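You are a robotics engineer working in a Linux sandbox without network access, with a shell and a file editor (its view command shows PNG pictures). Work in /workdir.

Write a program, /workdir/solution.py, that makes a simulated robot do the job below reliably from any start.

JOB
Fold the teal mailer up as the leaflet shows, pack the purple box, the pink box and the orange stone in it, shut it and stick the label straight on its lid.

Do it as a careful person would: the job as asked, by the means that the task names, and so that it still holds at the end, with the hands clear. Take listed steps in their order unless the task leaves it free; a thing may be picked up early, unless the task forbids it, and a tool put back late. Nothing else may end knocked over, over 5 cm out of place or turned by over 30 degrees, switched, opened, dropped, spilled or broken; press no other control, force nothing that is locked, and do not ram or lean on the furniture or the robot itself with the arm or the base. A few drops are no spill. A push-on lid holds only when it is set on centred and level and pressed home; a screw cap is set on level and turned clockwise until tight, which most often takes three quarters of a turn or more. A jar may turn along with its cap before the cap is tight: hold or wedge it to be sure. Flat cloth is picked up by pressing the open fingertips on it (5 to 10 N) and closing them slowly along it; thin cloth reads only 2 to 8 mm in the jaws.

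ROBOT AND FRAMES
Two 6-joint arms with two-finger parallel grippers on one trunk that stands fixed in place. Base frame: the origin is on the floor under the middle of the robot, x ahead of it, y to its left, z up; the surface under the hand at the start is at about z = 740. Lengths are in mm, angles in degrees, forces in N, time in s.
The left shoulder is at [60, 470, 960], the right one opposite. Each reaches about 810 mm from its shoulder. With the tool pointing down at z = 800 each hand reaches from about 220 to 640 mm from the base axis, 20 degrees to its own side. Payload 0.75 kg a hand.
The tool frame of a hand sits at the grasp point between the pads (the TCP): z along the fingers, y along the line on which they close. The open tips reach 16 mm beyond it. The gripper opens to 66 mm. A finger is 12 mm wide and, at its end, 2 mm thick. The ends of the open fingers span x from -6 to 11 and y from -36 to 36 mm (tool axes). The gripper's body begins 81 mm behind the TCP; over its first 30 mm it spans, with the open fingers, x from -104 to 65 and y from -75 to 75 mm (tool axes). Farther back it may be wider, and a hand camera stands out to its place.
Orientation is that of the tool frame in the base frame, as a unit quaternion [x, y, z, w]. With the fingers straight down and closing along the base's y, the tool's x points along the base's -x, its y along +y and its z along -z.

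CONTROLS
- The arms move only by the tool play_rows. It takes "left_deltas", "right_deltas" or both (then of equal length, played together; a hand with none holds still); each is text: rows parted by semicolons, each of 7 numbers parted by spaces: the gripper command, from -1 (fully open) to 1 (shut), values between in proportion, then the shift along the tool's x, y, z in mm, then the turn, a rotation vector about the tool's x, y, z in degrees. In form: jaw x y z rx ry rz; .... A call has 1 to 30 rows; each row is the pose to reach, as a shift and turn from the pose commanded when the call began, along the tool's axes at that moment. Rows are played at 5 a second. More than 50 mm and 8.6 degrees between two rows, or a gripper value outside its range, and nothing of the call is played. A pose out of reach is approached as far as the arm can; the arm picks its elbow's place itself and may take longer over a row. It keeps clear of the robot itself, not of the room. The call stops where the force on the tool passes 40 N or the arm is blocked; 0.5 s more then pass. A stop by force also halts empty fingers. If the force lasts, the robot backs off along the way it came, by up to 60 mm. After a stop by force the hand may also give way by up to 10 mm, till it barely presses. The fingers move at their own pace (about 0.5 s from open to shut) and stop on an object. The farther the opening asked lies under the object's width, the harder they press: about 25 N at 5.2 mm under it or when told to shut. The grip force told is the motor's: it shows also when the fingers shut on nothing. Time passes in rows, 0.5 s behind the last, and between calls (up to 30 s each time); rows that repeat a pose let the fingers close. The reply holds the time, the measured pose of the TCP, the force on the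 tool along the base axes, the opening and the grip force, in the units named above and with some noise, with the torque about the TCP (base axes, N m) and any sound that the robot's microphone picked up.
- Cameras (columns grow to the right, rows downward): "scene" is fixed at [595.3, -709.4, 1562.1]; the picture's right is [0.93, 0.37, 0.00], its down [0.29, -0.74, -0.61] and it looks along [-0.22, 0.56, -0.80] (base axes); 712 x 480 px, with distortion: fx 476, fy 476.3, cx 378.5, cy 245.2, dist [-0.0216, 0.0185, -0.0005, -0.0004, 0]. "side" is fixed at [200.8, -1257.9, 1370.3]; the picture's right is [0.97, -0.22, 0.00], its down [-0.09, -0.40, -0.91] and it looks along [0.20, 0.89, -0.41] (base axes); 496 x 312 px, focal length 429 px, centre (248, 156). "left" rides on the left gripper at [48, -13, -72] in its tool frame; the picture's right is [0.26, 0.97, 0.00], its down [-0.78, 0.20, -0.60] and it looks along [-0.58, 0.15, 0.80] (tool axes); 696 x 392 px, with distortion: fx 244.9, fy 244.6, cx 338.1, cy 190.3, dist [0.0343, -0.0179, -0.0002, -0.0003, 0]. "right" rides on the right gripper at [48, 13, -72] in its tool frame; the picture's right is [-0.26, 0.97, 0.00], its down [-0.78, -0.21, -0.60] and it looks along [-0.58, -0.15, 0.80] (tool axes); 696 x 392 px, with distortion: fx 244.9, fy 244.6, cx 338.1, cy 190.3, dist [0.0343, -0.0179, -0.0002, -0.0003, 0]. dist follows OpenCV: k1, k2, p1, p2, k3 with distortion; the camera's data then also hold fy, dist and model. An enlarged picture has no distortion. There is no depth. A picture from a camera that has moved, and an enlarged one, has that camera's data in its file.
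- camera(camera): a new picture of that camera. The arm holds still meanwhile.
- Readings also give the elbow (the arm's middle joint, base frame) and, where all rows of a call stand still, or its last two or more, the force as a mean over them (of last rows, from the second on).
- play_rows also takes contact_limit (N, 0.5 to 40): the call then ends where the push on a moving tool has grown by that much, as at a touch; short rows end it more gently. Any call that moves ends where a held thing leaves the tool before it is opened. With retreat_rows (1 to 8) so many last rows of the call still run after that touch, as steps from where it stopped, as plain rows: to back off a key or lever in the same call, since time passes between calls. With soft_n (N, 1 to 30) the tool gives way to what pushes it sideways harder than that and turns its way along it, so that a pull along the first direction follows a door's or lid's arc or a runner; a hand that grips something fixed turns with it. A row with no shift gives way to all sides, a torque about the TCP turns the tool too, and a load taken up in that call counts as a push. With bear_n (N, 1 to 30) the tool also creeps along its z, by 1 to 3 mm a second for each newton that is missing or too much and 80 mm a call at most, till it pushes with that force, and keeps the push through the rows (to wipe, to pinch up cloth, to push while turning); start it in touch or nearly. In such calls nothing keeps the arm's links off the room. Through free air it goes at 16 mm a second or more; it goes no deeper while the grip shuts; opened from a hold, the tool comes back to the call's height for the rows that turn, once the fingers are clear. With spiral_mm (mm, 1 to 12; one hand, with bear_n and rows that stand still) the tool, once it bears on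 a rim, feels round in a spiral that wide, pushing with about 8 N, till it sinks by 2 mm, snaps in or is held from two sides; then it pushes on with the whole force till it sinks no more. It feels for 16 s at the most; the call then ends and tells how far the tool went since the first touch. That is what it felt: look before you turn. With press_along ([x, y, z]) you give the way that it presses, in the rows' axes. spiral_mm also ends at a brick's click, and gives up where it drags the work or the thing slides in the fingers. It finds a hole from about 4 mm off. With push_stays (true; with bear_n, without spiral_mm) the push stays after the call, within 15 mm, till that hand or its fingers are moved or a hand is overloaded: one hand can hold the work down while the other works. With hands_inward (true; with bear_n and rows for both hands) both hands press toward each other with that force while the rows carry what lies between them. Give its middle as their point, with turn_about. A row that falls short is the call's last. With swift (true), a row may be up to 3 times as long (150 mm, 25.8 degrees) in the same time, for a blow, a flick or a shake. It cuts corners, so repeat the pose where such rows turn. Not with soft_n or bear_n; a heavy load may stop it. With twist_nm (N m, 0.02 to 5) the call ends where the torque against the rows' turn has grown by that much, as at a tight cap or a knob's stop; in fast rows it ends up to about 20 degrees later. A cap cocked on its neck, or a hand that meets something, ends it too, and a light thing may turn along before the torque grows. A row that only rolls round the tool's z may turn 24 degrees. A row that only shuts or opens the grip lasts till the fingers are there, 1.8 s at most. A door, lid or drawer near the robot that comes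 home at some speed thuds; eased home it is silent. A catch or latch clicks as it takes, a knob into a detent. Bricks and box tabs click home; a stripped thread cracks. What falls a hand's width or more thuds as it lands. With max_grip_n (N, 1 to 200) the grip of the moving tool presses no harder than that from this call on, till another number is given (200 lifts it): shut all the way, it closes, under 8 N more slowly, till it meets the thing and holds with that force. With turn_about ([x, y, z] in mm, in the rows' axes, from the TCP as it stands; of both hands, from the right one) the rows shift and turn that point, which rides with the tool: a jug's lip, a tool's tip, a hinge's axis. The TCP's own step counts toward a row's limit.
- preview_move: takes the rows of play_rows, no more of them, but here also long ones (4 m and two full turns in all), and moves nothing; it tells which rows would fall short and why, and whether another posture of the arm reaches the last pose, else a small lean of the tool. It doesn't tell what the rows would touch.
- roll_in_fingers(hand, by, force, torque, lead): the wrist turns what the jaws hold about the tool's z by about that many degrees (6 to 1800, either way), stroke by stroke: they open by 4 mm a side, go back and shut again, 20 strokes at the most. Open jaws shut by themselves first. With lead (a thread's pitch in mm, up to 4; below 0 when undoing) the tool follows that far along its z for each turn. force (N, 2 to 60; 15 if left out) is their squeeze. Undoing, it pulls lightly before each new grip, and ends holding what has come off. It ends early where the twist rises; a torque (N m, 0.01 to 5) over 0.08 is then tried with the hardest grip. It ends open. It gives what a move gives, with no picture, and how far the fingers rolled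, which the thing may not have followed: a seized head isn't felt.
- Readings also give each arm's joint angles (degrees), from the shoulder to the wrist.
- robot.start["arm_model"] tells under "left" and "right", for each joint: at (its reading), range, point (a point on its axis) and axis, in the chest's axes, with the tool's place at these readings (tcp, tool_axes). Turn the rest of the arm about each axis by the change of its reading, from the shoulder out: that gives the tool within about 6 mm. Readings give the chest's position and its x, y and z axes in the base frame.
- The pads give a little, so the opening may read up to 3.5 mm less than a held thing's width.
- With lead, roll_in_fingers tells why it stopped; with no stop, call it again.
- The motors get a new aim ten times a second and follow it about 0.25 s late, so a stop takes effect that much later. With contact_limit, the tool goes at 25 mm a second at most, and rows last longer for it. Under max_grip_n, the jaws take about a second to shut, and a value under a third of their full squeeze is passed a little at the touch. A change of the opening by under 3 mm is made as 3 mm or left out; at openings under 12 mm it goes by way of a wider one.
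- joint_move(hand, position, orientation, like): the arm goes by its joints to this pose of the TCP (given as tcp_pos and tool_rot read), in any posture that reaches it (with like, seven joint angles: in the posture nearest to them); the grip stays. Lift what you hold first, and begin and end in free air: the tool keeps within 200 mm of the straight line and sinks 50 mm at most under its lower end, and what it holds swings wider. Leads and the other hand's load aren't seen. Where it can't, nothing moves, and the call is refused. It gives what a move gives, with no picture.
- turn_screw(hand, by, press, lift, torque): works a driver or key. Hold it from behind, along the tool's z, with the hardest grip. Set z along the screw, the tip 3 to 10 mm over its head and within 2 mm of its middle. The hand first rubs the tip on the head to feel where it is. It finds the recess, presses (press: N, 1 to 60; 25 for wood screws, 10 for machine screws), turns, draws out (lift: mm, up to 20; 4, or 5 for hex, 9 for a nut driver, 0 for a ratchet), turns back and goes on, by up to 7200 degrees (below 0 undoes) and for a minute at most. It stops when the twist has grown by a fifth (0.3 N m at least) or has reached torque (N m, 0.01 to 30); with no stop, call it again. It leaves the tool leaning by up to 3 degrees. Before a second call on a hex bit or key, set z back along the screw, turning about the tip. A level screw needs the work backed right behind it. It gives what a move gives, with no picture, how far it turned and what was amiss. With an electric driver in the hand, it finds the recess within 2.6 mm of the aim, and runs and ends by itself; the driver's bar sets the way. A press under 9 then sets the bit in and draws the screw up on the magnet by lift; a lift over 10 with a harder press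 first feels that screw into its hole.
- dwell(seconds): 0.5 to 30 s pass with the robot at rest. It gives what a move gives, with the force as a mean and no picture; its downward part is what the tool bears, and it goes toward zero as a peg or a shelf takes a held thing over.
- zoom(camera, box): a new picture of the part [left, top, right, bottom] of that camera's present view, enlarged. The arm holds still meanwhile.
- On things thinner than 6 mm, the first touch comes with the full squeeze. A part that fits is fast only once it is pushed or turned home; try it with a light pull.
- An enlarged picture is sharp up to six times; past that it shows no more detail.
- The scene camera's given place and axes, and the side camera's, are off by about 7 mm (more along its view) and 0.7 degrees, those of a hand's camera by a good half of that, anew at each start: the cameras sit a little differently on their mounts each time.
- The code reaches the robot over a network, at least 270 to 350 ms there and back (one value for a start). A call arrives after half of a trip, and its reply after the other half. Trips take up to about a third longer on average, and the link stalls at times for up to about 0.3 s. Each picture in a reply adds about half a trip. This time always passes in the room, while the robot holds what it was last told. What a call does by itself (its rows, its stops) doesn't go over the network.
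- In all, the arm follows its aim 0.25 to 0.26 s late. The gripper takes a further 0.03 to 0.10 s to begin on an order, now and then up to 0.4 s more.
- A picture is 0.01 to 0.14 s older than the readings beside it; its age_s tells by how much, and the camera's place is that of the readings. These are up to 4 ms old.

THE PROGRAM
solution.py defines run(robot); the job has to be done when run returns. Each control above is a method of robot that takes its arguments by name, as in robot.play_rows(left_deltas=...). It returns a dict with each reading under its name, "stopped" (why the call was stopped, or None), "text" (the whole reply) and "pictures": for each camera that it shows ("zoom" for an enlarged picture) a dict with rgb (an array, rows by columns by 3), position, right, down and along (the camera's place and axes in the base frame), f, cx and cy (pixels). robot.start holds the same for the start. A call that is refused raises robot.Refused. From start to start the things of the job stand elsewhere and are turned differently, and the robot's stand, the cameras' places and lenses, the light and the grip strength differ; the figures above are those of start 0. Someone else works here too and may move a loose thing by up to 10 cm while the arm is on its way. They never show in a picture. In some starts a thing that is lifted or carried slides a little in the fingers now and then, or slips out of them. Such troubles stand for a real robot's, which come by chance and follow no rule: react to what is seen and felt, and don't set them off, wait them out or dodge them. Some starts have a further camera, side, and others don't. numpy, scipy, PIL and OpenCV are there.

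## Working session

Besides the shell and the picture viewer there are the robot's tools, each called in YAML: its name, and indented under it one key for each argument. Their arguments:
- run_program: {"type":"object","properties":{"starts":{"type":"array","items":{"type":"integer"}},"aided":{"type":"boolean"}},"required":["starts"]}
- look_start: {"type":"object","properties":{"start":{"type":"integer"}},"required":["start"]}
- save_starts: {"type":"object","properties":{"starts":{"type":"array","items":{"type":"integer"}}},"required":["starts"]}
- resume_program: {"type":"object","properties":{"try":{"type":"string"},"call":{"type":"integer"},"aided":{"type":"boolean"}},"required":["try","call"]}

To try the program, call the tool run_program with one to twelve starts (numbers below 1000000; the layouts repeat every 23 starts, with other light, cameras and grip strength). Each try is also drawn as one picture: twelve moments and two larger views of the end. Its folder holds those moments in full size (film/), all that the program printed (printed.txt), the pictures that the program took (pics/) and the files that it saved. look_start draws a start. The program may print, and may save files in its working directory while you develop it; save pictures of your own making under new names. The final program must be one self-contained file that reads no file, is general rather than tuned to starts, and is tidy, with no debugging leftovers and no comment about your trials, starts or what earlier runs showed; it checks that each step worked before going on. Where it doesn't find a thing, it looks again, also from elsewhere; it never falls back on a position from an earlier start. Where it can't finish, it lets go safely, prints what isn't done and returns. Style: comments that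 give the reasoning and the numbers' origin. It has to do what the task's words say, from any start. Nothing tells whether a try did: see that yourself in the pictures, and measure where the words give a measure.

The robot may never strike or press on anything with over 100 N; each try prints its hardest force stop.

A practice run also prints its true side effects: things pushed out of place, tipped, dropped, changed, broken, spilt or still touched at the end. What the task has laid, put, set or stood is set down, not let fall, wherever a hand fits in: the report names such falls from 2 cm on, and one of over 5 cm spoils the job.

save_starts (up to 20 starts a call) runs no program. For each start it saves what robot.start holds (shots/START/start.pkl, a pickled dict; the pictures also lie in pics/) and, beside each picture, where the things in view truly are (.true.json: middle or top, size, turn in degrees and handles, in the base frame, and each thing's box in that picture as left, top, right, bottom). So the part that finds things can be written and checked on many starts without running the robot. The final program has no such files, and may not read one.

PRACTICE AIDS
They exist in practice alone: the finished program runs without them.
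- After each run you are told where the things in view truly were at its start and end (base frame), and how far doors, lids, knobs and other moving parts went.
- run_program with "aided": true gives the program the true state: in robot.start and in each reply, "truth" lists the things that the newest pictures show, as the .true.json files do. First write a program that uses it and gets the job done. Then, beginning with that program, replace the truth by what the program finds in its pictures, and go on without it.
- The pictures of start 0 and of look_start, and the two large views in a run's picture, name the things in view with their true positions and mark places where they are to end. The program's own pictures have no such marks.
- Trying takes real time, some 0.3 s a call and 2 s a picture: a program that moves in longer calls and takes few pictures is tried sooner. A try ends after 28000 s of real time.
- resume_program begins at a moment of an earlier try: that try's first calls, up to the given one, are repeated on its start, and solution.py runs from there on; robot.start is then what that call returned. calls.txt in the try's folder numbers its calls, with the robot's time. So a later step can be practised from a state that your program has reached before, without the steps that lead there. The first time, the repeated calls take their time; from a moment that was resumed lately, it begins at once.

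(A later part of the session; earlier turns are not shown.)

View /workdir/m151.png

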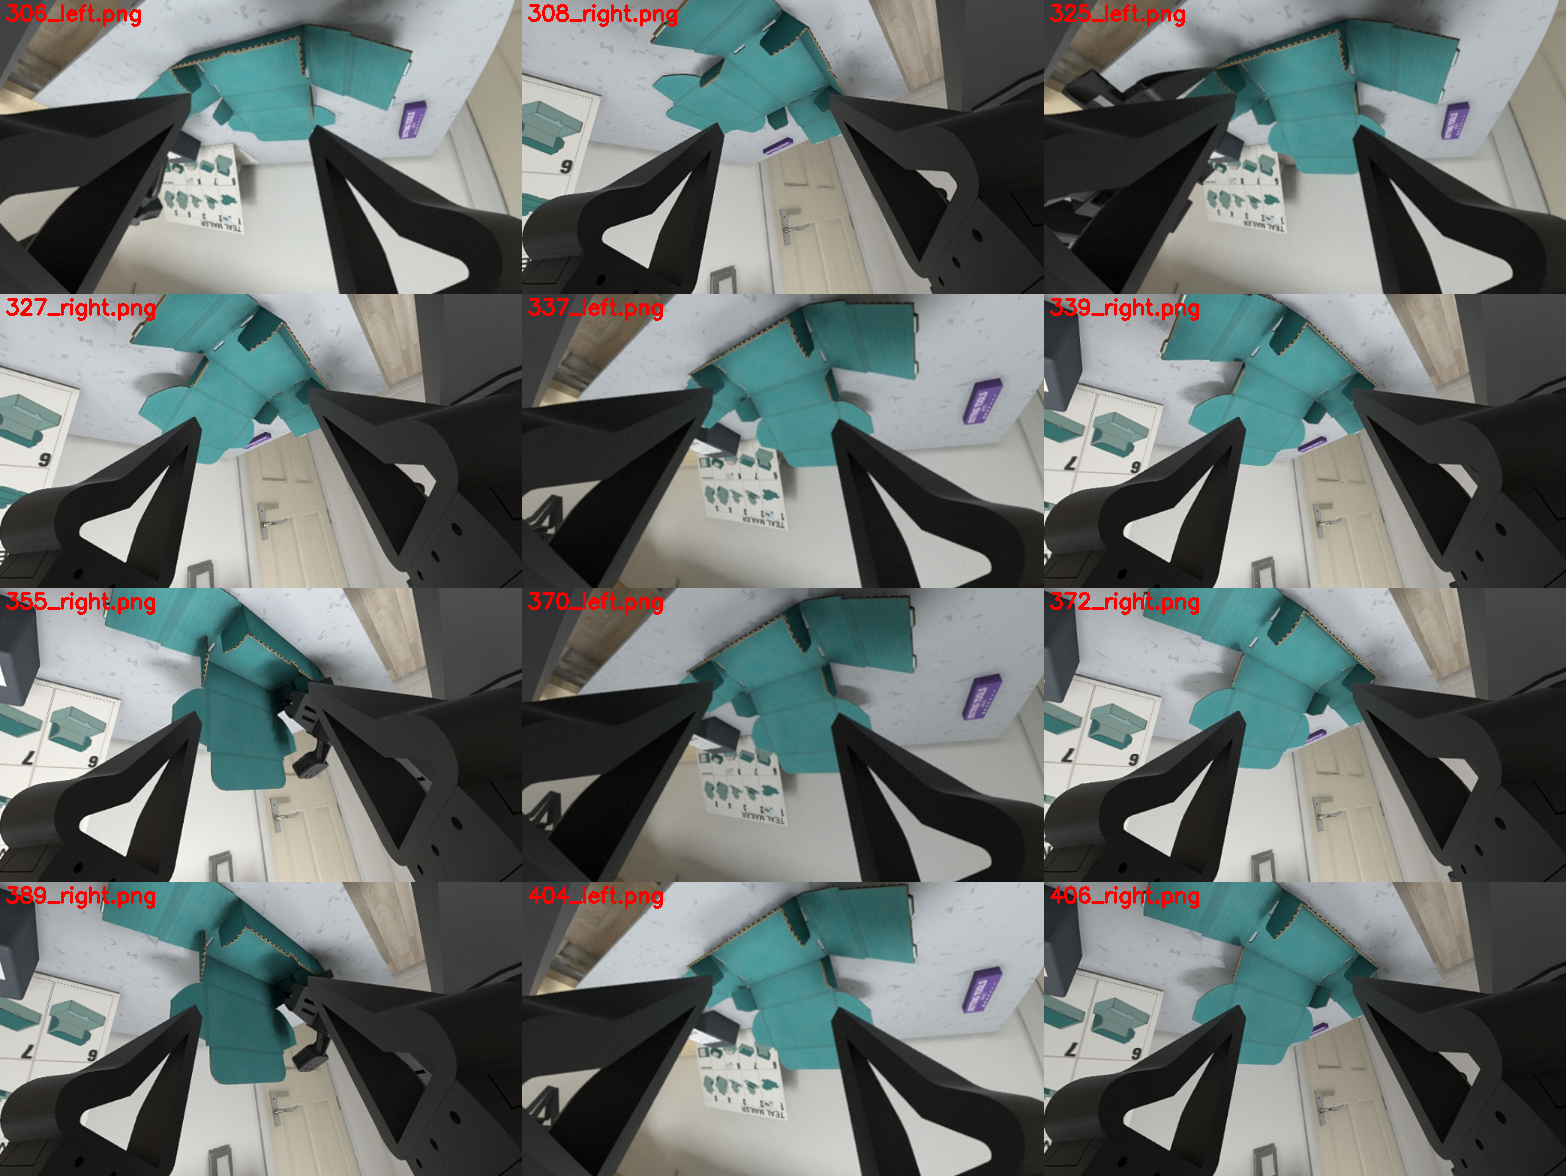

